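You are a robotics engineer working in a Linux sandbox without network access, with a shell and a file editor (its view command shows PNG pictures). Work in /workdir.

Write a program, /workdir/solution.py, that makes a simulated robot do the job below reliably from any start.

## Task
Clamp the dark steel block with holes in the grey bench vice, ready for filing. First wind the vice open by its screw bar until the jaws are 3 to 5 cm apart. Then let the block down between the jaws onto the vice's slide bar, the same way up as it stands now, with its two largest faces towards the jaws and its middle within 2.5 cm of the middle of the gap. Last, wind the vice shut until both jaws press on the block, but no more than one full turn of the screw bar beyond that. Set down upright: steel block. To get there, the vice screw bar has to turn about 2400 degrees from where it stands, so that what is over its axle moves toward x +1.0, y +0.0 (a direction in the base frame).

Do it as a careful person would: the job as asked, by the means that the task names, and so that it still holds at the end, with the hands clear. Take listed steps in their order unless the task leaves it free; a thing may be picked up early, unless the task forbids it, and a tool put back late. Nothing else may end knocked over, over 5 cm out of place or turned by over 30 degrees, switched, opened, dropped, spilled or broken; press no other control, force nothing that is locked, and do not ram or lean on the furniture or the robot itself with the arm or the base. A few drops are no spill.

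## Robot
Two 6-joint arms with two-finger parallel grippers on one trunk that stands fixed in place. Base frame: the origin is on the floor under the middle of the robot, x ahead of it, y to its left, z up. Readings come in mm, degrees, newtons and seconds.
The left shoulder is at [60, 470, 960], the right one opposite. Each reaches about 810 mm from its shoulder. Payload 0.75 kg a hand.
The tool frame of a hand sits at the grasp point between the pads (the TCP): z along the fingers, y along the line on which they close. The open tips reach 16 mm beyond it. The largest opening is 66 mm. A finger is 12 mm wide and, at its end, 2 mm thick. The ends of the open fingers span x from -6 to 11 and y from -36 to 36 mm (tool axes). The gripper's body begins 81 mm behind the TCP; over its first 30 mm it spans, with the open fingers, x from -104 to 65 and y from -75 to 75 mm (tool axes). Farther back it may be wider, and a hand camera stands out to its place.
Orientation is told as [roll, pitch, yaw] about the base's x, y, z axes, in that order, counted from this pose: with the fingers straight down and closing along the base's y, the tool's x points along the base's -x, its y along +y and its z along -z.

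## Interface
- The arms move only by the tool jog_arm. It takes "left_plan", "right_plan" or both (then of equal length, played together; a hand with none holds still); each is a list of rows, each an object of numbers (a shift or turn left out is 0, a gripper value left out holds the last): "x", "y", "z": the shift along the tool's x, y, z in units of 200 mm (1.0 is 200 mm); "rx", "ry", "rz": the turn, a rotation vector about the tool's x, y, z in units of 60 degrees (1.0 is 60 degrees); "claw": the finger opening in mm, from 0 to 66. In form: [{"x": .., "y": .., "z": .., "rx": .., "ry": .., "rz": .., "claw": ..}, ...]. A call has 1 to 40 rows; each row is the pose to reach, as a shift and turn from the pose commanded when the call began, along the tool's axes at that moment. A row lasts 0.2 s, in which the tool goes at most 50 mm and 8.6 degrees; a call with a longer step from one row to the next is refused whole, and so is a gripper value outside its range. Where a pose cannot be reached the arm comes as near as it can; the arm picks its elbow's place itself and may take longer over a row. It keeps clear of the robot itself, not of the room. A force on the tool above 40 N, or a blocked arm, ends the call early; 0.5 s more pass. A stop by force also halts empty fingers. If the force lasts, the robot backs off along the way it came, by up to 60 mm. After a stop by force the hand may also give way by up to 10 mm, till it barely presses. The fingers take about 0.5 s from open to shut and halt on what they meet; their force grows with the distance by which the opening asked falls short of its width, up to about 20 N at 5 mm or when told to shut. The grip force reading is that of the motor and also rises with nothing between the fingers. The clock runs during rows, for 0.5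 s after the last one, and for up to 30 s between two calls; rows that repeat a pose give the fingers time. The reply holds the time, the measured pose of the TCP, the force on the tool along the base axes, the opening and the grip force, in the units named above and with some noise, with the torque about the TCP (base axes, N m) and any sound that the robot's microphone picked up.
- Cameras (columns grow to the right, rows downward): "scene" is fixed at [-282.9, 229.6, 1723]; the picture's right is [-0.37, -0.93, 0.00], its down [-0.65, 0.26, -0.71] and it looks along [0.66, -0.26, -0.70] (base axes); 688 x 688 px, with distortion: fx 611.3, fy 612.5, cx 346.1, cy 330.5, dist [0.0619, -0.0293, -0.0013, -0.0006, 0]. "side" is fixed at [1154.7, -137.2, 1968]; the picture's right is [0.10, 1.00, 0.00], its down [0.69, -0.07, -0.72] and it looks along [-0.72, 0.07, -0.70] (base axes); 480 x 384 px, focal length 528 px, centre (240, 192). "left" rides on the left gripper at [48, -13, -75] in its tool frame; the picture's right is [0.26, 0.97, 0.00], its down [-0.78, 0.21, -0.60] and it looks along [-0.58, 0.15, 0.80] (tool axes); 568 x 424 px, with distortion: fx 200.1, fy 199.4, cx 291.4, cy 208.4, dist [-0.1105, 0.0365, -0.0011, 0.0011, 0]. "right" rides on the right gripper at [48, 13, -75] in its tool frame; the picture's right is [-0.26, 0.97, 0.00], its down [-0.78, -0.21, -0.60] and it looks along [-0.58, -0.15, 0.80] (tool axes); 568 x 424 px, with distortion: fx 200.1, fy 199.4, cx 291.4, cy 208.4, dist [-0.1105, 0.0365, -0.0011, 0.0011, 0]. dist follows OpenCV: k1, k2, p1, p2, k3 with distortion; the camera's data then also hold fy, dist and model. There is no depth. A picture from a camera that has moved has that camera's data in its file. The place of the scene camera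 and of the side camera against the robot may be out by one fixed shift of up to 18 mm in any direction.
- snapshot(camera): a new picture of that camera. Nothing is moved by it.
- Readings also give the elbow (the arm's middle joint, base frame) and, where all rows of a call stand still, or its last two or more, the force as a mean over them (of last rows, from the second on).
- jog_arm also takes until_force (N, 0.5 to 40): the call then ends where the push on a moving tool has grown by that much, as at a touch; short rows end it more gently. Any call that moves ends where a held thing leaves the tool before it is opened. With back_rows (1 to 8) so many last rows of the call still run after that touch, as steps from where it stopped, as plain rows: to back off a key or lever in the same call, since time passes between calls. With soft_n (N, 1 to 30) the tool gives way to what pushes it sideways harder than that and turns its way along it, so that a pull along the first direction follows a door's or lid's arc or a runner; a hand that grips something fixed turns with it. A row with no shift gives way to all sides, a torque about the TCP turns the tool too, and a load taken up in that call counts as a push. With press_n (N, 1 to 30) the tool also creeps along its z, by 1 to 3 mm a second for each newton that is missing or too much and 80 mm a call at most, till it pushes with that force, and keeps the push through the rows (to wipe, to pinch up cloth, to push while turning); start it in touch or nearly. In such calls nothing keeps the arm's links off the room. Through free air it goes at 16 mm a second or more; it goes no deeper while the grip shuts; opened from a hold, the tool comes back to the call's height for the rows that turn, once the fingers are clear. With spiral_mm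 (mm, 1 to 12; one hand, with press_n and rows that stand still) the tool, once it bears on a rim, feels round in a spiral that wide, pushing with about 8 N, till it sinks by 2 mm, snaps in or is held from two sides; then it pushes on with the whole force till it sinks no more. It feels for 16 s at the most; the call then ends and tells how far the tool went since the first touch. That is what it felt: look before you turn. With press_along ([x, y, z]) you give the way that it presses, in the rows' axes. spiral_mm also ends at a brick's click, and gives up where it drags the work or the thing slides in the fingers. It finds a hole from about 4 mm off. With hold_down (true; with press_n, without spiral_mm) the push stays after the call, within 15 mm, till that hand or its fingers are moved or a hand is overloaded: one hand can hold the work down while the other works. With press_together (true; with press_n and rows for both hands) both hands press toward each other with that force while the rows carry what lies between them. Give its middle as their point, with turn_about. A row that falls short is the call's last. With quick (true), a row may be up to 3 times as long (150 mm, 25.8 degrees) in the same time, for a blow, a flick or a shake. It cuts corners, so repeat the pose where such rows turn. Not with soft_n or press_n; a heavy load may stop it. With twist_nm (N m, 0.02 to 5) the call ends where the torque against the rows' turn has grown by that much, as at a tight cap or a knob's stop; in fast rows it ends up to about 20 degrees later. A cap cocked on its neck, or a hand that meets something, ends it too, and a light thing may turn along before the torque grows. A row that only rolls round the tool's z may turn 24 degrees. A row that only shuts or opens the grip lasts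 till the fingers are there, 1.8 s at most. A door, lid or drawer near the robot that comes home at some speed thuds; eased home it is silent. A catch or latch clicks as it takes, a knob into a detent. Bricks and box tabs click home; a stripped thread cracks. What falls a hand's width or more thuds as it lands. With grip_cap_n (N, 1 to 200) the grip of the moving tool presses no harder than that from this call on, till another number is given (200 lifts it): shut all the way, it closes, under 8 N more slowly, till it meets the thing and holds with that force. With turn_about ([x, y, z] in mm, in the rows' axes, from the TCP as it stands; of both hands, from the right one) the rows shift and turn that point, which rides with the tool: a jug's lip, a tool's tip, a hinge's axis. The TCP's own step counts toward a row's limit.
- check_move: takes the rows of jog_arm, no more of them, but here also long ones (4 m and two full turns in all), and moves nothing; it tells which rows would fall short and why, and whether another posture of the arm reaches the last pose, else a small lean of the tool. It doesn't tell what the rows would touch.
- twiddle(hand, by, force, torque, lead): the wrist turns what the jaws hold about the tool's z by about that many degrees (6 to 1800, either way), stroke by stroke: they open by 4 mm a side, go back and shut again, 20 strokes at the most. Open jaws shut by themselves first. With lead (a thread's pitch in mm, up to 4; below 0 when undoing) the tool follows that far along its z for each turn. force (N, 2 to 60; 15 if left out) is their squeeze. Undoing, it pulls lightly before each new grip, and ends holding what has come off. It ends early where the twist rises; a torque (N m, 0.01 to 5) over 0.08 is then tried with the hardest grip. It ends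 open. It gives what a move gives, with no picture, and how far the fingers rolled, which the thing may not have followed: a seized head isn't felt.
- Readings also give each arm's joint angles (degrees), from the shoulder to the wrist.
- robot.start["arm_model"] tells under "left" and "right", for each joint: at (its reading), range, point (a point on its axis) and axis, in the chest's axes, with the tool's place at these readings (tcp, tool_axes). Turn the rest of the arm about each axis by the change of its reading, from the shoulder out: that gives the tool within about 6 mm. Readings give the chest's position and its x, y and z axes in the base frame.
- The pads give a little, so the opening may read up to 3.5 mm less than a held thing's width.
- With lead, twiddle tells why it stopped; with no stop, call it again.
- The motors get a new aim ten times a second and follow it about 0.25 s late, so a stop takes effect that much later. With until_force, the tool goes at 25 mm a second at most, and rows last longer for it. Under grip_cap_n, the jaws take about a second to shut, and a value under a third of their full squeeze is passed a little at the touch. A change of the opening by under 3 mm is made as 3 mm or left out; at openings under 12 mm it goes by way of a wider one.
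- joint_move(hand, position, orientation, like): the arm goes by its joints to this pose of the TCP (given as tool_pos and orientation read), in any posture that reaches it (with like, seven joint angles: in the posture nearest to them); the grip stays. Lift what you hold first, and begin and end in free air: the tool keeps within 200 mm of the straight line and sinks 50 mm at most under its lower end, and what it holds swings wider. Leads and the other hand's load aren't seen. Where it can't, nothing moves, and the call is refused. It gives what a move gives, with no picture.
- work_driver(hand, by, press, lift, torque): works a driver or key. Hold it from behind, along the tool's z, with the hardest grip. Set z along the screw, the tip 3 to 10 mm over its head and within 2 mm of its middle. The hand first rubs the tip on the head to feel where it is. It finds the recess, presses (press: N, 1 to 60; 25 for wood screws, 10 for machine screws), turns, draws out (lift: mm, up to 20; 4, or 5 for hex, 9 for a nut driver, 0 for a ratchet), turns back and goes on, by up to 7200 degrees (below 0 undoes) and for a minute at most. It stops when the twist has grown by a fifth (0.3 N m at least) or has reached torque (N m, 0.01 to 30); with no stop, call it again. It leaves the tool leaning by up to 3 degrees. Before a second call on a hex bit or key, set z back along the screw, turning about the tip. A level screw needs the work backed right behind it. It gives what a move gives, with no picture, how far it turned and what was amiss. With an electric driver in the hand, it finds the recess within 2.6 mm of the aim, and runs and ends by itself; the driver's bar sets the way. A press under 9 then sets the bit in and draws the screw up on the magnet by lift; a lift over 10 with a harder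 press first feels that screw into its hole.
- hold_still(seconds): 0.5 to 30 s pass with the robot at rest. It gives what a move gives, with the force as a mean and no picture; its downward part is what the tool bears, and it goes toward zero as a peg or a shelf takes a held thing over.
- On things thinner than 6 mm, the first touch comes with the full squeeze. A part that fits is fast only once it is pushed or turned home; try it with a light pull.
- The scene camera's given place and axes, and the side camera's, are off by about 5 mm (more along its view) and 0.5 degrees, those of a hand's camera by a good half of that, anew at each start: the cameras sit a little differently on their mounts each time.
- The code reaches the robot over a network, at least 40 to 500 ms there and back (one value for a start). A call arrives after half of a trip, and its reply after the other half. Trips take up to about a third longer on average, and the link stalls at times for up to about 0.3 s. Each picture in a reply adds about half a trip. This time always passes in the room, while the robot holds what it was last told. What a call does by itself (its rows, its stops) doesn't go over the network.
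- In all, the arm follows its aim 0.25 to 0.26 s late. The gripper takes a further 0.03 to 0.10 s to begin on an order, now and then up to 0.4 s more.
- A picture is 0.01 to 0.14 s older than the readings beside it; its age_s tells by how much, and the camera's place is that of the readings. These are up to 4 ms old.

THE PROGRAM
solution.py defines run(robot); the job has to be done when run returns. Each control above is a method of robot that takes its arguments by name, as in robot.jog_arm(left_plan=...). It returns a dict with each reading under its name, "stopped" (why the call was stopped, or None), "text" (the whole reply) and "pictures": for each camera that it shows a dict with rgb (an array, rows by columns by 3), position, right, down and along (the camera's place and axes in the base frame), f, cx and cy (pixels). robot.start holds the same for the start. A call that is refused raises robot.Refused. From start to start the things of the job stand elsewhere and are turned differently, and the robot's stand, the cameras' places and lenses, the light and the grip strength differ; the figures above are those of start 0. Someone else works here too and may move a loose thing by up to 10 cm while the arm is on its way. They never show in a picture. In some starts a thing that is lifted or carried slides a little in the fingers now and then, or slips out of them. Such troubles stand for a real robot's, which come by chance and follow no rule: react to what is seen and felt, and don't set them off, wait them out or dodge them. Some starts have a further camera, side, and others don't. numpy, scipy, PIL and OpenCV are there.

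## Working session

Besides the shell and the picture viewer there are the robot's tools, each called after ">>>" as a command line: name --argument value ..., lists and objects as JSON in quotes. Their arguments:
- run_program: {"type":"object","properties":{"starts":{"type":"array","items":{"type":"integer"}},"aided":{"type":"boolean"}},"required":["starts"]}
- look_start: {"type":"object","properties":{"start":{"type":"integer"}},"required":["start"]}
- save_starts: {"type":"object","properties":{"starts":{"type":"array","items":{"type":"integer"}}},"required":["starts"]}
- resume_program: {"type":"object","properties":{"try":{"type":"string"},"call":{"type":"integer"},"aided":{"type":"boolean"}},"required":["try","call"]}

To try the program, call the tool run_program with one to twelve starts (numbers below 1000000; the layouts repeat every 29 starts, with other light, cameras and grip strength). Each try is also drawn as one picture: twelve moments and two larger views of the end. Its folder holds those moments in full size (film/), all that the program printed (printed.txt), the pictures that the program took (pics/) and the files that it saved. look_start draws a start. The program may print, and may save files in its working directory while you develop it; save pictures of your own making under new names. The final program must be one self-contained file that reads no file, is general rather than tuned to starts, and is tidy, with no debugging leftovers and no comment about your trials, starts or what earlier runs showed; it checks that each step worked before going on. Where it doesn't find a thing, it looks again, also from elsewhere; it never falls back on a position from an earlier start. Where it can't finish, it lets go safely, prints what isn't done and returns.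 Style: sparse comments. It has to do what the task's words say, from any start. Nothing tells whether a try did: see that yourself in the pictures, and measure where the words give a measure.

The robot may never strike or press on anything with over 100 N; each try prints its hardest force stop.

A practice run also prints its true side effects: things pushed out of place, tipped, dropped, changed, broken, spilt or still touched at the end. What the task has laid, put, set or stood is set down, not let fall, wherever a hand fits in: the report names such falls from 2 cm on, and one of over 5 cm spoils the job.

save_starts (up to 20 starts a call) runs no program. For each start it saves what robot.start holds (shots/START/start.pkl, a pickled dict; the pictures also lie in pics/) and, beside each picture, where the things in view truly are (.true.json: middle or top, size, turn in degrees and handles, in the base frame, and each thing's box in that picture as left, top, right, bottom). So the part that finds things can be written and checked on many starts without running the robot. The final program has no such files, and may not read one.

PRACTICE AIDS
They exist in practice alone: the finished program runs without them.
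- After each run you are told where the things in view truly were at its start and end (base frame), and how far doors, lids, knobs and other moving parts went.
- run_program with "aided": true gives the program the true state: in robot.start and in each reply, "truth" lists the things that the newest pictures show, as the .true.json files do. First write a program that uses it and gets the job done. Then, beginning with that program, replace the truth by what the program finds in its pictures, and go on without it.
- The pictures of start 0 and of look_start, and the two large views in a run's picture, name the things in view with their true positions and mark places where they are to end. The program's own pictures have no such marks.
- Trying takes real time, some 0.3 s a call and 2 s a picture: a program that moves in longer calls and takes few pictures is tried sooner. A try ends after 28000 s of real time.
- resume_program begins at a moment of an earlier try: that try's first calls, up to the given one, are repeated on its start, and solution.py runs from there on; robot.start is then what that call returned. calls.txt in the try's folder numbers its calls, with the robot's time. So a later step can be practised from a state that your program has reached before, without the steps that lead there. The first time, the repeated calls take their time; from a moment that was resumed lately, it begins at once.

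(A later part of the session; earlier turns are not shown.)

```bash
cd /workdir; cat > summ.py <<'E'
import pickle,json,glob,os
for s in range(40):
    d=pickle.load(open(f'shots/{s}/start.pkl','rb'))
    T={}
    for c in d['pictures']:
        for t in json.load(open(f'shots/{s}/pics/000_{c}.true.json'))['things']:
            T.setdefault(t['name'],t).setdefault('cams',[]).append(c[:2])
    print(s,list(d['pictures']),'L',d['left_tool_pos'],d['left_orientation'],'R',d['right_tool_pos'],'chest',d['chest position'], 'scene',d['pictures']['scene']['position'])
    for n,t in T.items():
        print('    ',n,{k:v for k,v in t.items() if k not in('name','box','moves','shut_open','tilt')})
E
python3 summ.py
```

```text
0 ['scene', 'right', 'left', 'side'] L [268.4, 231.5, 1161.5] [0.4, 0.3, -0.1] R [300.3, -470.0, 1158.9] chest [-0.0, 0.1, 960.1] scene [-282.9  229.6 1723. ]
     vice screw bar {'centre': [350.0, 23.0, 926.0], 'handles': [[350.0, 21.0, 926.0]], 'axis': [0.0, 1.0, 0.0], 'pivot': [350.0, 39.0, 926.0], 'now': -0.0, 'cams': ['sc', 'ri', 'le', 'si']}
     steel setup block {'centre': [397.0, 337.0, 905.0], 'size': [76.0, 25.0, 51.0], 'yaw': 0.0, 'foot_top_z': [880.0, 931.0], 'cams': ['sc', 'ri', 'le', 'si']}
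     vice jaw {'centre': [350.0, 98.0, 950.0], 'axis': [0.0, -1.0, 0.0], 'now': -0.0, 'cams': ['sc', 'ri', 'le', 'si']}
1 ['scene', 'right', 'left', 'side'] L [310.4, 281.2, 1161.5] [0.4, 0.3, 0.0] R [300.4, -469.9, 1158.6] chest [-0.0, 0.0, 960.1] scene [1655.2   52.7 2140.5]
     vice screw bar {'centre': [400.0, 23.0, 926.0], 'handles': [[400.0, 21.0, 926.0]], 'axis': [0.0, 1.0, 0.0], 'pivot': [400.0, 39.0, 926.0], 'now': -0.0, 'cams': ['sc', 'ri', 'le', 'si']}
     steel setup block {'centre': [465.0, 436.0, 905.0], 'size': [76.0, 25.0, 51.0], 'yaw': 0.0, 'foot_top_z': [880.0, 931.0], 'cams': ['sc', 'ri', 'le', 'si']}
     vice jaw {'centre': [400.0, 98.0, 950.0], 'axis': [0.0, -1.0, 0.0], 'now': -0.0, 'cams': ['sc', 'ri', 'le', 'si']}
2 ['scene', 'right', 'left', 'side'] L [289.7, 204.5, 1161.1] [0.5, 0.3, 0.0] R [300.5, -470.1, 1158.1] chest [-0.1, 0.2, 960.1] scene [ 906.5  -45.7 1775.9]
     vice screw bar {'centre': [400.0, -27.0, 926.0], 'handles': [[400.0, -29.0, 926.0]], 'axis': [0.0, 1.0, 0.0], 'pivot': [400.0, -11.0, 926.0], 'now': -0.0, 'cams': ['sc', 'ri', 'le', 'si']}
     steel setup block {'centre': [437.0, 361.0, 905.0], 'size': [76.0, 25.0, 51.0], 'yaw': 0.0, 'foot_top_z': [880.0, 931.0], 'cams': ['sc', 'ri', 'le', 'si']}
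     vice jaw {'centre': [400.0, 48.0, 950.0], 'axis': [0.0, -1.0, 0.0], 'now': -0.0, 'cams': ['sc', 'ri', 'le', 'si']}
3 ['scene', 'right', 'left', 'side'] L [313.8, 369.1, 1161.6] [0.1, 0.4, -0.1] R [300.2, -469.7, 1158.4] chest [0.1, 0.2, 959.8] scene [-288.9  149.4 1788.1]
     vice screw bar {'centre': [350.0, 73.0, 926.0], 'handles': [[350.0, 71.0, 926.0]], 'axis': [0.0, 1.0, 0.0], 'pivot': [350.0, 89.0, 926.0], 'now': -0.0, 'cams': ['sc', 'ri', 'le', 'si']}
     steel setup block {'centre': [388.0, 395.0, 905.0], 'size': [76.0, 25.0, 51.0], 'yaw': 0.0, 'foot_top_z': [880.0, 931.0], 'cams': ['sc', 'ri', 'le', 'si']}
     vice jaw {'centre': [350.0, 148.0, 950.0], 'axis': [0.0, -1.0, 0.0], 'now': -0.0, 'cams': ['sc', 'ri', 'le', 'si']}
     scrap tin {'centre': [530.0, 598.0, 910.0], 'size': [90.0, 90.0, 60.0], 'yaw': -90.0, 'foot_top_z': [880.0, 940.0], 'cams': ['sc', 'ri', 'le', 'si']}
     wood scrap {'centre': [547.0, 608.0, 893.0], 'size': [29.0, 19.0, 19.0], 'yaw': 120.0, 'foot_top_z': [884.0, 903.0], 'cams': ['sc', 'ri', 'le', 'si']}
4 ['scene', 'right', 'left', 'side'] L [272.9, 226.5, 1161.4] [0.5, 0.3, 0.0] R [300.1, -470.8, 1158.3] chest [0.0, -0.0, 959.9] scene [1037.8  -84.  1691.7]
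     vice screw bar {'centre': [450.0, 23.0, 926.0], 'handles': [[450.0, 21.0, 926.0]], 'axis': [0.0, 1.0, 0.0], 'pivot': [450.0, 39.0, 926.0], 'now': -0.0, 'cams': ['sc', 'ri', 'le', 'si']}
     steel setup block {'centre': [516.0, 327.0, 905.0], 'size': [76.0, 25.0, 51.0], 'yaw': 0.0, 'foot_top_z': [880.0, 931.0], 'cams': ['sc', 'ri', 'le', 'si']}
     vice jaw {'centre': [450.0, 98.0, 950.0], 'axis': [0.0, -1.0, 0.0], 'now': -0.0, 'cams': ['sc', 'ri', 'le', 'si']}
5 ['scene', 'right', 'left', 'side'] L [267.9, 232.0, 1161.5] [0.3, 0.3, -0.1] R [300.5, -469.7, 1158.3] chest [0.0, 0.1, 960.1] scene [ 805.1   51.2 1821.2]
     vice screw bar {'centre': [400.0, 23.0, 926.0], 'handles': [[400.0, 21.0, 926.0]], 'axis': [0.0, 1.0, 0.0], 'pivot': [400.0, 39.0, 926.0], 'now': -0.0, 'cams': ['sc', 'ri', 'le', 'si']}
     steel setup block {'centre': [416.0, 333.0, 905.0], 'size': [76.0, 25.0, 51.0], 'yaw': 0.0, 'foot_top_z': [880.0, 931.0], 'cams': ['sc', 'ri', 'le', 'si']}
     vice jaw {'centre': [400.0, 98.0, 950.0], 'axis': [0.0, -1.0, 0.0], 'now': -0.0, 'cams': ['sc', 'ri', 'le', 'si']}
6 ['scene', 'right', 'left', 'side'] L [253.3, 333.6, 1196.4] [0.4, 0.4, 0.0] R [300.6, -470.4, 1158.4] chest [-0.1, -0.2, 960.0] scene [ 812.   125.9 1829.8]
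     vice screw bar {'centre': [400.0, 73.0, 926.0], 'handles': [[400.0, 71.0, 926.0]], 'axis': [0.0, 1.0, 0.0], 'pivot': [400.0, 89.0, 926.0], 'now': -0.0, 'cams': ['sc', 'ri', 'le', 'si']}
     steel setup block {'centre': [419.0, 373.0, 905.0], 'size': [76.0, 25.0, 51.0], 'yaw': 0.0, 'foot_top_z': [880.0, 931.0], 'cams': ['sc', 'ri', 'le', 'si']}
     vice jaw {'centre': [400.0, 148.0, 950.0], 'axis': [0.0, -1.0, 0.0], 'now': -0.0, 'cams': ['sc', 'ri', 'le', 'si']}
7 ['scene', 'right', 'left', 'side'] L [276.9, 221.9, 1188.8] [0.4, 0.2, 0.0] R [300.7, -470.1, 1158.4] chest [-0.0, -0.0, 959.8] scene [1298.1   99.1 1784.8]
     vice screw bar {'centre': [400.0, 23.0, 926.0], 'handles': [[400.0, 21.0, 926.0]], 'axis': [0.0, 1.0, 0.0], 'pivot': [400.0, 39.0, 926.0], 'now': -0.0, 'cams': ['sc', 'ri', 'le', 'si']}
     steel setup block {'centre': [463.0, 254.0, 905.0], 'size': [76.0, 25.0, 51.0], 'yaw': 0.0, 'foot_top_z': [880.0, 931.0], 'cams': ['sc', 'ri', 'le', 'si']}
     vice jaw {'centre': [400.0, 98.0, 950.0], 'axis': [0.0, -1.0, 0.0], 'now': -0.0, 'cams': ['sc', 'ri', 'le', 'si']}
8 ['scene', 'right', 'left', 'side'] L [309.2, 344.8, 1161.7] [0.2, 0.4, 0.0] R [300.5, -469.7, 1158.8] chest [0.0, -0.1, 960.0] scene [1683.    66.7 2078.9]
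     vice screw bar {'centre': [400.0, 23.0, 926.0], 'handles': [[400.0, 21.0, 926.0]], 'axis': [0.0, 1.0, 0.0], 'pivot': [400.0, 39.0, 926.0], 'now': -0.0, 'cams': ['sc', 'ri', 'le', 'si']}
     steel setup block {'centre': [424.0, 445.0, 905.0], 'size': [76.0, 25.0, 51.0], 'yaw': 0.0, 'foot_top_z': [880.0, 931.0], 'cams': ['sc', 'ri', 'le', 'si']}
     vice jaw {'centre': [400.0, 98.0, 950.0], 'axis': [0.0, -1.0, 0.0], 'now': -0.0, 'cams': ['sc', 'ri', 'le', 'si']}
     wood scrap {'centre': [563.0, 557.0, 893.0], 'size': [29.0, 19.0, 19.0], 'yaw': -120.0, 'foot_top_z': [884.0, 903.0], 'cams': ['sc', 'ri', 'le', 'si']}
     scrap tin {'centre': [580.0, 548.0, 910.0], 'size': [90.0, 90.0, 60.0], 'yaw': -90.0, 'foot_top_z': [880.0, 940.0], 'cams': ['sc', 'ri', 'le', 'si']}
9 ['scene', 'right', 'left', 'side'] L [266.0, 233.4, 1186.1] [0.4, 0.5, -0.2] R [300.5, -470.4, 1158.1] chest [0.1, -0.2, 960.0] scene [ 867.8  102.3 1789.6]
     vice screw bar {'centre': [400.0, 73.0, 926.0], 'handles': [[400.0, 71.0, 926.0]], 'axis': [0.0, 1.0, 0.0], 'pivot': [400.0, 89.0, 926.0], 'now': -0.0, 'cams': ['sc', 'ri', 'le', 'si']}
     steel setup block {'centre': [457.0, 340.0, 905.0], 'size': [76.0, 25.0, 51.0], 'yaw': 0.0, 'foot_top_z': [880.0, 931.0], 'cams': ['sc', 'ri', 'le', 'si']}
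     vice jaw {'centre': [400.0, 148.0, 950.0], 'axis': [0.0, -1.0, 0.0], 'now': -0.0, 'cams': ['sc', 'ri', 'le', 'si']}
10 ['scene', 'right', 'left', 'side'] L [324.4, 305.8, 1160.9] [0.3, 0.5, 0.0] R [300.4, -470.3, 1158.4] chest [-0.0, 0.0, 960.0] scene [ 801.1 -226.  1830.2]
     vice screw bar {'centre': [350.0, 23.0, 926.0], 'handles': [[350.0, 21.0, 926.0]], 'axis': [0.0, 1.0, 0.0], 'pivot': [350.0, 39.0, 926.0], 'now': -0.0, 'cams': ['sc', 'ri', 'le', 'si']}
     steel setup block {'centre': [407.0, 405.0, 905.0], 'size': [76.0, 25.0, 51.0], 'yaw': 0.0, 'foot_top_z': [880.0, 931.0], 'cams': ['sc', 'ri', 'le', 'si']}
     vice jaw {'centre': [350.0, 98.0, 950.0], 'axis': [0.0, -1.0, 0.0], 'now': -0.0, 'cams': ['sc', 'ri', 'le', 'si']}
     wood scrap {'centre': [513.0, 557.0, 893.0], 'size': [29.0, 19.0, 19.0], 'yaw': -120.0, 'foot_top_z': [884.0, 903.0], 'cams': ['sc', 'sc', 'ri', 'ri', 'le', 'le', 'si', 'si']}
     scrap tin {'centre': [530.0, 548.0, 910.0], 'size': [90.0, 90.0, 60.0], 'yaw': -90.0, 'foot_top_z': [880.0, 940.0], 'cams': ['sc', 'ri', 'le', 'si']}
11 ['scene', 'right', 'left', 'side'] L [288.6, 206.1, 1161.5] [0.4, 0.3, -0.1] R [300.3, -469.9, 1158.7] chest [0.0, 0.0, 959.9] scene [1139.2  -61.9 2039. ]
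     vice screw bar {'centre': [400.0, -27.0, 926.0], 'handles': [[400.0, -29.0, 926.0]], 'axis': [0.0, 1.0, 0.0], 'pivot': [400.0, -11.0, 926.0], 'now': -0.0, 'cams': ['sc', 'ri', 'le', 'si']}
     steel setup block {'centre': [437.0, 363.0, 905.0], 'size': [76.0, 25.0, 51.0], 'yaw': 0.0, 'foot_top_z': [880.0, 931.0], 'cams': ['sc', 'ri', 'le', 'si']}
     vice jaw {'centre': [400.0, 48.0, 950.0], 'axis': [0.0, -1.0, 0.0], 'now': -0.0, 'cams': ['sc', 'ri', 'le', 'si']}
12 ['scene', 'right', 'left', 'side'] L [297.0, 295.4, 1161.9] [0.3, 0.3, 0.0] R [300.6, -470.4, 1158.4] chest [0.0, 0.1, 960.2] scene [ 892.7 -226.9 1739.6]
     vice screw bar {'centre': [400.0, 23.0, 926.0], 'handles': [[400.0, 21.0, 926.0]], 'axis': [0.0, 1.0, 0.0], 'pivot': [400.0, 39.0, 926.0], 'now': -0.0, 'cams': ['sc', 'ri', 'le', 'si']}
     steel setup block {'centre': [448.0, 301.0, 905.0], 'size': [76.0, 25.0, 51.0], 'yaw': 0.0, 'foot_top_z': [880.0, 931.0], 'cams': ['sc', 'ri', 'le', 'si']}
     vice jaw {'centre': [400.0, 98.0, 950.0], 'axis': [0.0, -1.0, 0.0], 'now': -0.0, 'cams': ['sc', 'ri', 'le', 'si']}
13 ['scene', 'right', 'left', 'side'] L [311.7, 280.0, 1161.9] [0.3, 0.4, -0.1] R [300.4, -469.9, 1158.1] chest [0.1, -0.1, 960.0] scene [ 570.  -796.2 1549.9]
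     vice screw bar {'centre': [400.0, -27.0, 926.0], 'handles': [[400.0, -29.0, 926.0]], 'axis': [0.0, 1.0, 0.0], 'pivot': [400.0, -11.0, 926.0], 'now': -0.0, 'cams': ['sc', 'ri', 'le', 'si']}
     steel setup block {'centre': [479.0, 320.0, 905.0], 'size': [76.0, 25.0, 51.0], 'yaw': 0.0, 'foot_top_z': [880.0, 931.0], 'cams': ['sc', 'ri', 'le', 'si']}
     vice jaw {'centre': [400.0, 48.0, 950.0], 'axis': [0.0, -1.0, 0.0], 'now': -0.0, 'cams': ['sc', 'ri', 'le', 'si']}
     scrap tin {'centre': [580.0, 498.0, 910.0], 'size': [90.0, 90.0, 60.0], 'yaw': -90.0, 'foot_top_z': [880.0, 940.0], 'cams': ['sc', 'ri', 'le', 'si']}
14 ['scene', 'right', 'left', 'side'] L [318.7, 347.0, 1161.9] [0.3, 0.4, 0.0] R [300.5, -470.3, 1158.1] chest [-0.1, 0.0, 960.0] scene [ 903.2 -282.8 1732.4]
     vice screw bar {'centre': [400.0, 23.0, 926.0], 'handles': [[400.0, 21.0, 926.0]], 'axis': [0.0, 1.0, 0.0], 'pivot': [400.0, 39.0, 926.0], 'now': -0.0, 'cams': ['sc', 'ri', 'le', 'si']}
     steel setup block {'centre': [435.0, 357.0, 905.0], 'size': [76.0, 25.0, 51.0], 'yaw': 0.0, 'foot_top_z': [880.0, 931.0], 'cams': ['sc', 'ri', 'le', 'si']}
     vice jaw {'centre': [400.0, 98.0, 950.0], 'axis': [0.0, -1.0, 0.0], 'now': -0.0, 'cams': ['sc', 'ri', 'le', 'si']}
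     wood scrap {'centre': [563.0, 557.0, 893.0], 'size': [29.0, 19.0, 19.0], 'yaw': -120.0, 'foot_top_z': [884.0, 903.0], 'cams': ['sc', 'sc', 'ri', 'ri', 'le', 'le', 'si', 'si']}
     scrap tin {'centre': [580.0, 548.0, 910.0], 'size': [90.0, 90.0, 60.0], 'yaw': -90.0, 'foot_top_z': [880.0, 940.0], 'cams': ['sc', 'ri', 'le', 'si']}
15 ['scene', 'right', 'left', 'side'] L [267.6, 322.4, 1190.6] [0.3, 0.4, 0.0] R [300.3, -470.1, 1158.2] chest [0.0, 0.1, 960.1] scene [ 973.8  -22.7 1694.6]
     vice screw bar {'centre': [350.0, 23.0, 926.0], 'handles': [[350.0, 21.0, 926.0]], 'axis': [0.0, 1.0, 0.0], 'pivot': [350.0, 39.0, 926.0], 'now': -0.0, 'cams': ['sc', 'ri', 'le', 'si']}
     steel setup block {'centre': [425.0, 371.0, 905.0], 'size': [76.0, 25.0, 51.0], 'yaw': 0.0, 'foot_top_z': [880.0, 931.0], 'cams': ['sc', 'ri', 'le', 'si']}
     vice jaw {'centre': [350.0, 98.0, 950.0], 'axis': [0.0, -1.0, 0.0], 'now': -0.0, 'cams': ['sc', 'ri', 'le', 'si']}
     wood scrap {'centre': [513.0, 557.0, 893.0], 'size': [29.0, 19.0, 19.0], 'yaw': -120.0, 'foot_top_z': [884.0, 903.0], 'cams': ['sc', 'ri', 'le', 'si']}
     scrap tin {'centre': [530.0, 548.0, 910.0], 'size': [90.0, 90.0, 60.0], 'yaw': -90.0, 'foot_top_z': [880.0, 940.0], 'cams': ['sc', 'ri', 'le', 'si']}
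16 ['scene', 'right', 'left', 'side'] L [294.8, 196.8, 1161.6] [0.4, 0.4, -0.1] R [300.4, -469.9, 1158.8] chest [0.1, 0.0, 959.9] scene [1081.1  -13.8 2104.9]
     vice screw bar {'centre': [450.0, -27.0, 926.0], 'handles': [[450.0, -29.0, 926.0]], 'axis': [0.0, 1.0, 0.0], 'pivot': [450.0, -11.0, 926.0], 'now': -0.0, 'cams': ['sc', 'ri', 'le', 'si']}
     steel setup block {'centre': [487.0, 331.0, 905.0], 'size': [76.0, 25.0, 51.0], 'yaw': 0.0, 'foot_top_z': [880.0, 931.0], 'cams': ['sc', 'ri', 'le', 'si']}
     vice jaw {'centre': [450.0, 48.0, 950.0], 'axis': [0.0, -1.0, 0.0], 'now': -0.0, 'cams': ['sc', 'ri', 'le', 'si']}
17 ['scene', 'right', 'left', 'side'] L [271.0, 227.9, 1161.1] [0.4, 0.4, -0.1] R [300.7, -470.0, 1158.4] chest [-0.0, -0.2, 959.9] scene [ 915.    60.4 1802.9]
     vice screw bar {'centre': [400.0, 23.0, 926.0], 'handles': [[400.0, 21.0, 926.0]], 'axis': [0.0, 1.0, 0.0], 'pivot': [400.0, 39.0, 926.0], 'now': -0.0, 'cams': ['sc', 'ri', 'le', 'si']}
     steel setup block {'centre': [454.0, 405.0, 905.0], 'size': [76.0, 25.0, 51.0], 'yaw': 0.0, 'foot_top_z': [880.0, 931.0], 'cams': ['sc', 'ri', 'le', 'si']}
     vice jaw {'centre': [400.0, 98.0, 950.0], 'axis': [0.0, -1.0, 0.0], 'now': -0.0, 'cams': ['sc', 'ri', 'le', 'si']}
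18 ['scene', 'right', 'left', 'side'] L [271.1, 228.6, 1161.6] [0.3, 0.3, -0.1] R [300.4, -469.8, 1158.1] chest [0.3, 0.0, 960.0] scene [1053.9   61.3 1649.9]
     vice screw bar {'centre': [450.0, 23.0, 926.0], 'handles': [[450.0, 21.0, 926.0]], 'axis': [0.0, 1.0, 0.0], 'pivot': [450.0, 39.0, 926.0], 'now': -0.0, 'cams': ['sc', 'ri', 'le', 'si']}
     steel setup block {'centre': [484.0, 342.0, 905.0], 'size': [76.0, 25.0, 51.0], 'yaw': 0.0, 'foot_top_z': [880.0, 931.0], 'cams': ['sc', 'ri', 'le', 'si']}
     vice jaw {'centre': [450.0, 98.0, 950.0], 'axis': [0.0, -1.0, 0.0], 'now': -0.0, 'cams': ['sc', 'ri', 'le', 'si']}
19 ['scene', 'right', 'left', 'side'] L [261.4, 125.9, 1160.6] [0.5, 0.4, 0.0] R [276.5, -88.4, 1160.6] chest [-0.1, -0.0, 960.1] scene [1434.9   45.2 2116.7]
     vice screw bar {'centre': [450.0, -27.0, 926.0], 'handles': [[450.0, -29.0, 926.0]], 'axis': [0.0, 1.0, 0.0], 'pivot': [450.0, -11.0, 926.0], 'now': -0.0, 'cams': ['sc', 'ri', 'le', 'si']}
     steel setup block {'centre': [525.0, 203.0, 905.0], 'size': [76.0, 25.0, 51.0], 'yaw': 0.0, 'foot_top_z': [880.0, 931.0], 'cams': ['sc', 'ri', 'le', 'si']}
     vice jaw {'centre': [450.0, 48.0, 950.0], 'axis': [0.0, -1.0, 0.0], 'now': -0.0, 'cams': ['sc', 'ri', 'le', 'si']}
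20 ['scene', 'right', 'left', 'side'] L [273.0, 225.7, 1161.6] [0.3, 0.4, -0.1] R [300.3, -469.9, 1158.5] chest [0.0, 0.0, 960.0] scene [1479.6   31.7 2128.2]
     vice screw bar {'centre': [350.0, 23.0, 926.0], 'handles': [[350.0, 21.0, 926.0]], 'axis': [0.0, 1.0, 0.0], 'pivot': [350.0, 39.0, 926.0], 'now': -0.0, 'cams': ['sc', 'ri', 'le', 'si']}
     steel setup block {'centre': [383.0, 251.0, 905.0], 'size': [76.0, 25.0, 51.0], 'yaw': 0.0, 'foot_top_z': [880.0, 931.0], 'cams': ['sc', 'ri', 'le', 'si']}
     vice jaw {'centre': [350.0, 98.0, 950.0], 'axis': [0.0, -1.0, 0.0], 'now': -0.0, 'cams': ['sc', 'ri', 'le', 'si']}
21 ['scene', 'right', 'left', 'side'] L [279.4, 218.8, 1161.9] [0.2, 0.2, -0.1] R [300.4, -470.2, 1158.6] chest [-0.1, 0.0, 960.1] scene [ 878.2 -595.5 1554.9]
     vice screw bar {'centre': [400.0, -27.0, 926.0], 'handles': [[400.0, -29.0, 926.0]], 'axis': [0.0, 1.0, 0.0], 'pivot': [400.0, -11.0, 926.0], 'now': -0.0, 'cams': ['sc', 'ri', 'le', 'si']}
     steel setup block {'centre': [458.0, 376.0, 905.0], 'size': [76.0, 25.0, 51.0], 'yaw': 0.0, 'foot_top_z': [880.0, 931.0], 'cams': ['sc', 'ri', 'le', 'si']}
     vice jaw {'centre': [400.0, 48.0, 950.0], 'axis': [0.0, -1.0, 0.0], 'now': -0.0, 'cams': ['sc', 'ri', 'le', 'si']}
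22 ['scene', 'right', 'left', 'side'] L [287.2, 207.2, 1160.6] [0.5, 0.5, -0.1] R [300.5, -470.4, 1158.3] chest [0.1, 0.1, 959.8] scene [ 837.6 -646.9 1520.3]
     vice screw bar {'centre': [400.0, -27.0, 926.0], 'handles': [[400.0, -29.0, 926.0]], 'axis': [0.0, 1.0, 0.0], 'pivot': [400.0, -11.0, 926.0], 'now': -0.0, 'cams': ['sc', 'ri', 'le', 'si']}
     steel setup block {'centre': [473.0, 265.0, 905.0], 'size': [76.0, 25.0, 51.0], 'yaw': 0.0, 'foot_top_z': [880.0, 931.0], 'cams': ['sc', 'ri', 'le', 'si']}
     vice jaw {'centre': [400.0, 48.0, 950.0], 'axis': [0.0, -1.0, 0.0], 'now': -0.0, 'cams': ['sc', 'ri', 'le', 'si']}
23 ['scene', 'right', 'left', 'side'] L [287.6, 343.5, 1199.8] [0.2, 0.4, -0.1] R [300.7, -469.7, 1158.3] chest [-0.0, 0.0, 959.9] scene [ 993.9  -75.1 1704.3]
     vice screw bar {'centre': [400.0, 73.0, 926.0], 'handles': [[400.0, 71.0, 926.0]], 'axis': [0.0, 1.0, 0.0], 'pivot': [400.0, 89.0, 926.0], 'now': -0.0, 'cams': ['sc', 'ri', 'le', 'si']}
     steel setup block {'centre': [477.0, 338.0, 905.0], 'size': [76.0, 25.0, 51.0], 'yaw': 0.0, 'foot_top_z': [880.0, 931.0], 'cams': ['sc', 'ri', 'le', 'si']}
     vice jaw {'centre': [400.0, 148.0, 950.0], 'axis': [0.0, -1.0, 0.0], 'now': -0.0, 'cams': ['sc', 'ri', 'le', 'si']}
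24 ['scene', 'right', 'left', 'side'] L [337.3, 390.2, 1161.6] [0.2, 0.5, 0.0] R [300.4, -470.3, 1158.3] chest [0.0, 0.2, 959.9] scene [ 946.9  137.3 1699.5]
     vice screw bar {'centre': [400.0, 73.0, 926.0], 'handles': [[400.0, 71.0, 926.0]], 'axis': [0.0, 1.0, 0.0], 'pivot': [400.0, 89.0, 926.0], 'now': -0.0, 'cams': ['sc', 'ri', 'le', 'si']}
     steel setup block {'centre': [476.0, 337.0, 905.0], 'size': [76.0, 25.0, 51.0], 'yaw': 0.0, 'foot_top_z': [880.0, 931.0], 'cams': ['sc', 'ri', 'le', 'si']}
     vice jaw {'centre': [400.0, 148.0, 950.0], 'axis': [0.0, -1.0, 0.0], 'now': -0.0, 'cams': ['sc', 'ri', 'le', 'si']}
     scrap tin {'centre': [580.0, 598.0, 910.0], 'size': [90.0, 90.0, 60.0], 'yaw': -90.0, 'foot_top_z': [880.0, 940.0], 'cams': ['sc', 'ri', 'le', 'si']}
     wood scrap {'centre': [597.0, 608.0, 893.0], 'size': [29.0, 19.0, 19.0], 'yaw': 120.0, 'foot_top_z': [884.0, 903.0], 'cams': ['sc', 'ri', 'le', 'si']}
25 ['scene', 'right', 'left', 'side'] L [308.7, 173.3, 1160.0] [0.5, 0.5, -0.1] R [300.7, -470.5, 1158.1] chest [-0.1, 0.1, 960.0] scene [ 881.7   43.6 1677. ]
     vice screw bar {'centre': [400.0, -27.0, 926.0], 'handles': [[400.0, -29.0, 926.0]], 'axis': [0.0, 1.0, 0.0], 'pivot': [400.0, -11.0, 926.0], 'now': -0.0, 'cams': ['sc', 'ri', 'le', 'si']}
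     steel setup block {'centre': [421.0, 219.0, 905.0], 'size': [76.0, 25.0, 51.0], 'yaw': 0.0, 'foot_top_z': [880.0, 931.0], 'cams': ['sc', 'ri', 'le', 'si']}
     vice jaw {'centre': [400.0, 48.0, 950.0], 'axis': [0.0, -1.0, 0.0], 'now': -0.0, 'cams': ['sc', 'ri', 'le', 'si']}
26 ['scene', 'right', 'left', 'side'] L [308.0, 336.7, 1194.3] [0.1, 0.4, -0.1] R [300.7, -470.1, 1158.5] chest [-0.0, -0.0, 960.1] scene [1000.9  201.5 1714.2]
     vice screw bar {'centre': [450.0, 23.0, 926.0], 'handles': [[450.0, 21.0, 926.0]], 'axis': [0.0, 1.0, 0.0], 'pivot': [450.0, 39.0, 926.0], 'now': -0.0, 'cams': ['sc', 'ri', 'le', 'si']}
     steel setup block {'centre': [467.0, 409.0, 905.0], 'size': [76.0, 25.0, 51.0], 'yaw': 0.0, 'foot_top_z': [880.0, 931.0], 'cams': ['sc', 'ri', 'le', 'si']}
     vice jaw {'centre': [450.0, 98.0, 950.0], 'axis': [0.0, -1.0, 0.0], 'now': -0.0, 'cams': ['sc', 'ri', 'le', 'si']}
27 ['scene', 'right', 'left', 'side'] L [287.3, 304.7, 1162.0] [0.2, 0.3, -0.1] R [300.3, -470.1, 1158.4] chest [-0.2, -0.0, 960.1] scene [ 839.9 -607.7 1592.1]
     vice screw bar {'centre': [400.0, 23.0, 926.0], 'handles': [[400.0, 21.0, 926.0]], 'axis': [0.0, 1.0, 0.0], 'pivot': [400.0, 39.0, 926.0], 'now': -0.0, 'cams': ['sc', 'ri', 'le', 'si']}
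     steel setup block {'centre': [472.0, 364.0, 905.0], 'size': [76.0, 25.0, 51.0], 'yaw': 0.0, 'foot_top_z': [880.0, 931.0], 'cams': ['sc', 'ri', 'le', 'si']}
     vice jaw {'centre': [400.0, 98.0, 950.0], 'axis': [0.0, -1.0, 0.0], 'now': -0.0, 'cams': ['sc', 'ri', 'le', 'si']}
28 ['scene', 'right', 'left', 'side'] L [286.8, 208.9, 1160.8] [0.4, 0.3, -0.1] R [300.8, -470.0, 1158.1] chest [0.2, 0.0, 960.0] scene [ 952.   -53.6 1619.5]
     vice screw bar {'centre': [350.0, 23.0, 926.0], 'handles': [[350.0, 21.0, 926.0]], 'axis': [0.0, 1.0, 0.0], 'pivot': [350.0, 39.0, 926.0], 'now': -0.0, 'cams': ['sc', 'ri', 'le', 'si']}
     steel setup block {'centre': [393.0, 273.0, 905.0], 'size': [76.0, 25.0, 51.0], 'yaw': 0.0, 'foot_top_z': [880.0, 931.0], 'cams': ['sc', 'ri', 'le', 'si']}
     vice jaw {'centre': [350.0, 98.0, 950.0], 'axis': [0.0, -1.0, 0.0], 'now': -0.0, 'cams': ['sc', 'ri', 'le', 'si']}
29 ['scene', 'right', 'left', 'side'] L [300.3, 344.3, 1162.1] [0.2, 0.3, -0.1] R [300.4, -470.0, 1158.7] chest [0.0, -0.0, 959.9] scene [ 930.4 -358.5 1619.9]
     vice screw bar {'centre': [350.0, 23.0, 926.0], 'handles': [[350.0, 21.0, 926.0]], 'axis': [0.0, 1.0, 0.0], 'pivot': [350.0, 39.0, 926.0], 'now': -0.0, 'cams': ['sc', 'ri', 'le', 'si']}
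     steel setup block {'centre': [397.0, 337.0, 905.0], 'size': [76.0, 25.0, 51.0], 'yaw': 0.0, 'foot_top_z': [880.0, 931.0], 'cams': ['sc', 'ri', 'le', 'si']}
     vice jaw {'centre': [350.0, 98.0, 950.0], 'axis': [0.0, -1.0, 0.0], 'now': -0.0, 'cams': ['sc', 'ri', 'le', 'si']}
     scrap tin {'centre': [530.0, 548.0, 910.0], 'size': [90.0, 90.0, 60.0], 'yaw': -90.0, 'foot_top_z': [880.0, 940.0], 'cams': ['sc', 'ri', 'le', 'si']}
     wood scrap {'centre': [547.0, 558.0, 893.0], 'size': [29.0, 19.0, 19.0], 'yaw': 120.0, 'foot_top_z': [884.0, 903.0], 'cams': ['sc', 'ri', 'le', 'si']}
30 ['scene', 'right', 'left', 'side'] L [270.8, 229.6, 1161.6] [0.5, 0.2, 0.0] R [300.3, -469.8, 1158.7] chest [0.1, -0.1, 960.2] scene [ 863.4   76.5 1863.9]
     vice screw bar {'centre': [400.0, 23.0, 926.0], 'handles': [[400.0, 21.0, 926.0]], 'axis': [0.0, 1.0, 0.0], 'pivot': [400.0, 39.0, 926.0], 'now': -0.0, 'cams': ['sc', 'ri', 'le', 'si']}
     steel setup block {'centre': [465.0, 436.0, 905.0], 'size': [76.0, 25.0, 51.0], 'yaw': 0.0, 'foot_top_z': [880.0, 931.0], 'cams': ['sc', 'ri', 'le', 'si']}
     vice jaw {'centre': [400.0, 98.0, 950.0], 'axis': [0.0, -1.0, 0.0], 'now': -0.0, 'cams': ['sc', 'ri', 'le', 'si']}
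31 ['scene', 'right', 'left', 'side'] L [304.1, 288.6, 1194.0] [0.4, 0.3, -0.1] R [300.5, -470.0, 1158.4] chest [-0.0, 0.1, 959.8] scene [ 951.2 -407.4 1621.2]
     vice screw bar {'centre': [400.0, -27.0, 926.0], 'handles': [[400.0, -29.0, 926.0]], 'axis': [0.0, 1.0, 0.0], 'pivot': [400.0, -11.0, 926.0], 'now': -0.0, 'cams': ['sc', 'ri', 'le', 'si']}
     steel setup block {'centre': [437.0, 361.0, 905.0], 'size': [76.0, 25.0, 51.0], 'yaw': 0.0, 'foot_top_z': [880.0, 931.0], 'cams': ['sc', 'ri', 'le', 'si']}
     vice jaw {'centre': [400.0, 48.0, 950.0], 'axis': [0.0, -1.0, 0.0], 'now': -0.0, 'cams': ['sc', 'ri', 'le', 'si']}
32 ['scene', 'right', 'left', 'side'] L [289.3, 442.5, 1162.1] [0.0, 0.3, -0.1] R [300.4, -469.7, 1158.4] chest [-0.1, 0.2, 959.9] scene [ 914.1  157.  1707.1]
     vice screw bar {'centre': [350.0, 73.0, 926.0], 'handles': [[350.0, 71.0, 926.0]], 'axis': [0.0, 1.0, 0.0], 'pivot': [350.0, 89.0, 926.0], 'now': -0.0, 'cams': ['sc', 'ri', 'le', 'si']}
     steel setup block {'centre': [388.0, 395.0, 905.0], 'size': [76.0, 25.0, 51.0], 'yaw': 0.0, 'foot_top_z': [880.0, 931.0], 'cams': ['sc', 'ri', 'le', 'si']}
     vice jaw {'centre': [350.0, 148.0, 950.0], 'axis': [0.0, -1.0, 0.0], 'now': -0.0, 'cams': ['sc', 'ri', 'le', 'si']}
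     wood scrap {'centre': [513.0, 607.0, 893.0], 'size': [29.0, 19.0, 19.0], 'yaw': -120.0, 'foot_top_z': [884.0, 903.0], 'cams': ['sc', 'sc', 'sc', 'ri', 'ri', 'ri', 'le', 'le', 'le', 'si', 'si', 'si']}
     scrap tin {'centre': [530.0, 598.0, 910.0], 'size': [90.0, 90.0, 60.0], 'yaw': -90.0, 'foot_top_z': [880.0, 940.0], 'cams': ['sc', 'ri', 'le', 'si']}
33 ['scene', 'right', 'left', 'side'] L [297.1, 295.7, 1161.7] [0.4, 0.3, 0.0] R [300.1, -470.8, 1158.5] chest [-0.1, -0.1, 960.0] scene [ 587.5 -616.7 1758.7]
     vice screw bar {'centre': [450.0, 23.0, 926.0], 'handles': [[450.0, 21.0, 926.0]], 'axis': [0.0, 1.0, 0.0], 'pivot': [450.0, 39.0, 926.0], 'now': -0.0, 'cams': ['sc', 'ri', 'le', 'si']}
     steel setup block {'centre': [516.0, 327.0, 905.0], 'size': [76.0, 25.0, 51.0], 'yaw': 0.0, 'foot_top_z': [880.0, 931.0], 'cams': ['sc', 'ri', 'le', 'si']}
     vice jaw {'centre': [450.0, 98.0, 950.0], 'axis': [0.0, -1.0, 0.0], 'now': -0.0, 'cams': ['sc', 'ri', 'le', 'si']}
34 ['scene', 'right', 'left', 'side'] L [281.0, 216.1, 1161.6] [0.4, 0.3, -0.1] R [300.4, -469.7, 1158.4] chest [-0.1, 0.1, 959.9] scene [ 989.6  179.1 1605.5]
     vice screw bar {'centre': [400.0, 23.0, 926.0], 'handles': [[400.0, 21.0, 926.0]], 'axis': [0.0, 1.0, 0.0], 'pivot': [400.0, 39.0, 926.0], 'now': -0.0, 'cams': ['sc', 'ri', 'le', 'si']}
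     steel setup block {'centre': [416.0, 333.0, 905.0], 'size': [76.0, 25.0, 51.0], 'yaw': 0.0, 'foot_top_z': [880.0, 931.0], 'cams': ['sc', 'ri', 'le', 'si']}
     vice jaw {'centre': [400.0, 98.0, 950.0], 'axis': [0.0, -1.0, 0.0], 'now': -0.0, 'cams': ['sc', 'ri', 'le', 'si']}
35 ['scene', 'right', 'left', 'side'] L [286.9, 305.6, 1161.0] [0.5, 0.5, 0.0] R [300.4, -470.2, 1158.3] chest [-0.1, -0.2, 960.0] scene [1635.   132.2 2070.5]
     vice screw bar {'centre': [400.0, 73.0, 926.0], 'handles': [[400.0, 71.0, 926.0]], 'axis': [0.0, 1.0, 0.0], 'pivot': [400.0, 89.0, 926.0], 'now': -0.0, 'cams': ['sc', 'ri', 'le', 'si']}
     steel setup block {'centre': [419.0, 373.0, 905.0], 'size': [76.0, 25.0, 51.0], 'yaw': 0.0, 'foot_top_z': [880.0, 931.0], 'cams': ['sc', 'ri', 'le', 'si']}
     vice jaw {'centre': [400.0, 148.0, 950.0], 'axis': [0.0, -1.0, 0.0], 'now': -0.0, 'cams': ['sc', 'ri', 'le', 'si']}
36 ['scene', 'right', 'left', 'side'] L [303.7, 288.9, 1162.0] [0.4, 0.3, 0.0] R [300.5, -470.0, 1158.5] chest [-0.1, 0.1, 960.0] scene [ 803.    77.  1780.4]
     vice screw bar {'centre': [400.0, 23.0, 926.0], 'handles': [[400.0, 21.0, 926.0]], 'axis': [0.0, 1.0, 0.0], 'pivot': [400.0, 39.0, 926.0], 'now': -0.0, 'cams': ['sc', 'ri', 'le', 'si']}
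     steel setup block {'centre': [463.0, 254.0, 905.0], 'size': [76.0, 25.0, 51.0], 'yaw': 0.0, 'foot_top_z': [880.0, 931.0], 'cams': ['sc', 'ri', 'le', 'si']}
     vice jaw {'centre': [400.0, 98.0, 950.0], 'axis': [0.0, -1.0, 0.0], 'now': -0.0, 'cams': ['sc', 'ri', 'le', 'si']}
37 ['scene', 'right', 'left', 'side'] L [300.7, 291.3, 1161.4] [0.3, 0.4, -0.1] R [300.4, -469.4, 1158.9] chest [-0.1, -0.1, 960.0] scene [ 931.4   90.4 1795.5]
     vice screw bar {'centre': [400.0, 23.0, 926.0], 'handles': [[400.0, 21.0, 926.0]], 'axis': [0.0, 1.0, 0.0], 'pivot': [400.0, 39.0, 926.0], 'now': -0.0, 'cams': ['sc', 'ri', 'le', 'si']}
     steel setup block {'centre': [424.0, 445.0, 905.0], 'size': [76.0, 25.0, 51.0], 'yaw': 0.0, 'foot_top_z': [880.0, 931.0], 'cams': ['sc', 'ri', 'le', 'si']}
     vice jaw {'centre': [400.0, 98.0, 950.0], 'axis': [0.0, -1.0, 0.0], 'now': -0.0, 'cams': ['sc', 'ri', 'le', 'si']}
38 ['scene', 'right', 'left', 'side'] L [294.0, 297.8, 1190.5] [0.3, 0.5, -0.1] R [300.5, -470.4, 1158.0] chest [-0.1, 0.2, 959.9] scene [1676.2  109.3 2019.2]
     vice screw bar {'centre': [400.0, 73.0, 926.0], 'handles': [[400.0, 71.0, 926.0]], 'axis': [0.0, 1.0, 0.0], 'pivot': [400.0, 89.0, 926.0], 'now': -0.0, 'cams': ['sc', 'ri', 'le', 'si']}
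     steel setup block {'centre': [457.0, 340.0, 905.0], 'size': [76.0, 25.0, 51.0], 'yaw': 0.0, 'foot_top_z': [880.0, 931.0], 'cams': ['sc', 'ri', 'le', 'si']}
     vice jaw {'centre': [400.0, 148.0, 950.0], 'axis': [0.0, -1.0, 0.0], 'now': -0.0, 'cams': ['sc', 'ri', 'le', 'si']}
39 ['scene', 'right', 'left', 'side'] L [304.3, 288.1, 1193.4] [0.3, 0.5, 0.0] R [300.5, -470.2, 1158.4] chest [-0.0, -0.0, 960.1] scene [1258.8   46.  1904.6]
     vice screw bar {'centre': [350.0, 23.0, 926.0], 'handles': [[350.0, 21.0, 926.0]], 'axis': [0.0, 1.0, 0.0], 'pivot': [350.0, 39.0, 926.0], 'now': -0.0, 'cams': ['sc', 'ri', 'le', 'si']}
     steel setup block {'centre': [407.0, 405.0, 905.0], 'size': [76.0, 25.0, 51.0], 'yaw': 0.0, 'foot_top_z': [880.0, 931.0], 'cams': ['sc', 'ri', 'le', 'si']}
     vice jaw {'centre': [350.0, 98.0, 950.0], 'axis': [0.0, -1.0, 0.0], 'now': -0.0, 'cams': ['sc', 'ri', 'le', 'si']}
```

```bash
cd /workdir; mkdir -p v; cat > mont.py <<'E'
import sys
from PIL import Image, ImageDraw
def mont(files,out,cols,w=None,labels=None,crop=None):
    ims=[Image.open(f).convert('RGB') if isinstance(f,str) else Image.fromarray(f) for f in files]
    if crop: ims=[i.crop(crop) for i in ims]
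    if w: ims=[i.resize((w,int(i.height*w/i.width)),Image.LANCZOS) for i in ims]
    W=max(i.width for i in ims);H=max(i.height for i in ims)
    M=Image.new('RGB',(W*cols,H*((len(ims)+cols-1)//cols)))
    for k,i in enumerate(ims):
        if labels: ImageDraw.Draw(i).text((3,3),str(labels[k]),fill=(255,255,0))
        M.paste(i,(k%cols*W,k//cols*H))
    M.save(out)
E
python3 -c "
from mont import *
mont([f'shots/{s}/pics/000_scene.png' for s in range(12)],'v/a.png',4,450,list(range(12)))
mont([f'shots/{s}/pics/000_scene.png' for s in range(12,24)],'v/b.png',4,450,list(range(12,24)))
"
```

```text
(no output)
```

View /workdir/v/a.png

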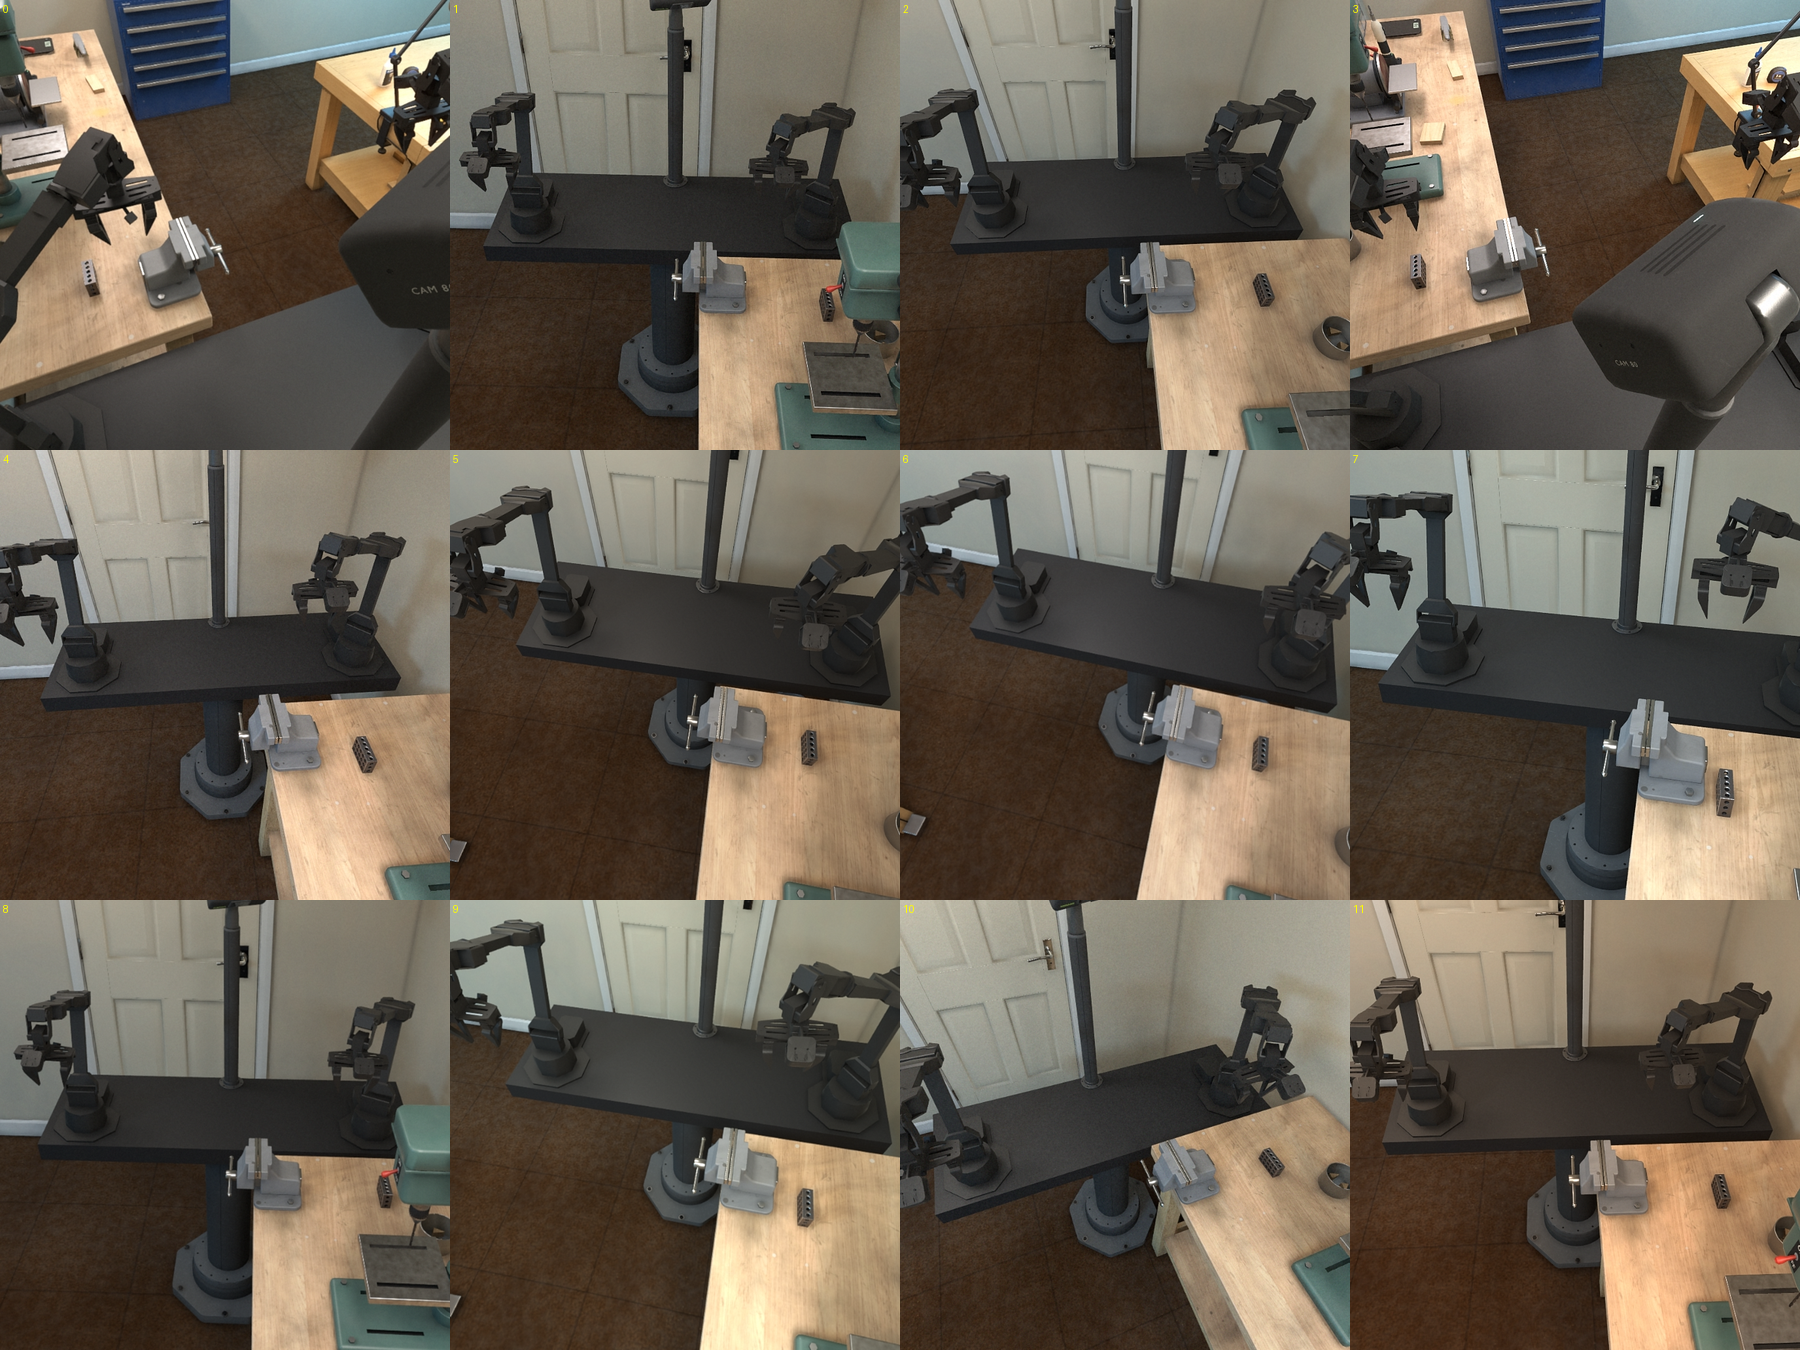

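```bash
cd /workdir; cat > crop.py <<'E'
import json,sys
from PIL import Image
from mont import mont
import numpy as np
def crop(s,cam,pad=15,names=('vice screw bar','vice jaw')):
    im=Image.open(f'shots/{s}/pics/000_{cam}.png').convert('RGB')
    b=np.array([t['box'] for t in json.load(open(f'shots/{s}/pics/000_{cam}.true.json'))['things'] if t['name'] in names and t.get('box')])
    x0,y0,x1,y1=b[:,0].min(),b[:,1].min(),b[:,2].max(),b[:,3].max()
    cx,cy=(x0+x1)/2,(y0+y1)/2; r=max(x1-x0,y1-y0)/2+pad
    return np.array(im.crop((int(cx-r),int(cy-r),int(cx+r),int(cy+r))).resize((440,440),Image.BICUBIC))
if __name__=='__main__':
    S=[0,7,13,21,22,27,28,34,33,25,18,29]
    mont([crop(s,'scene',25) for s in S],'v/a.png',4,None,S)
E
python3 crop.py
```

```text
(no output)
```

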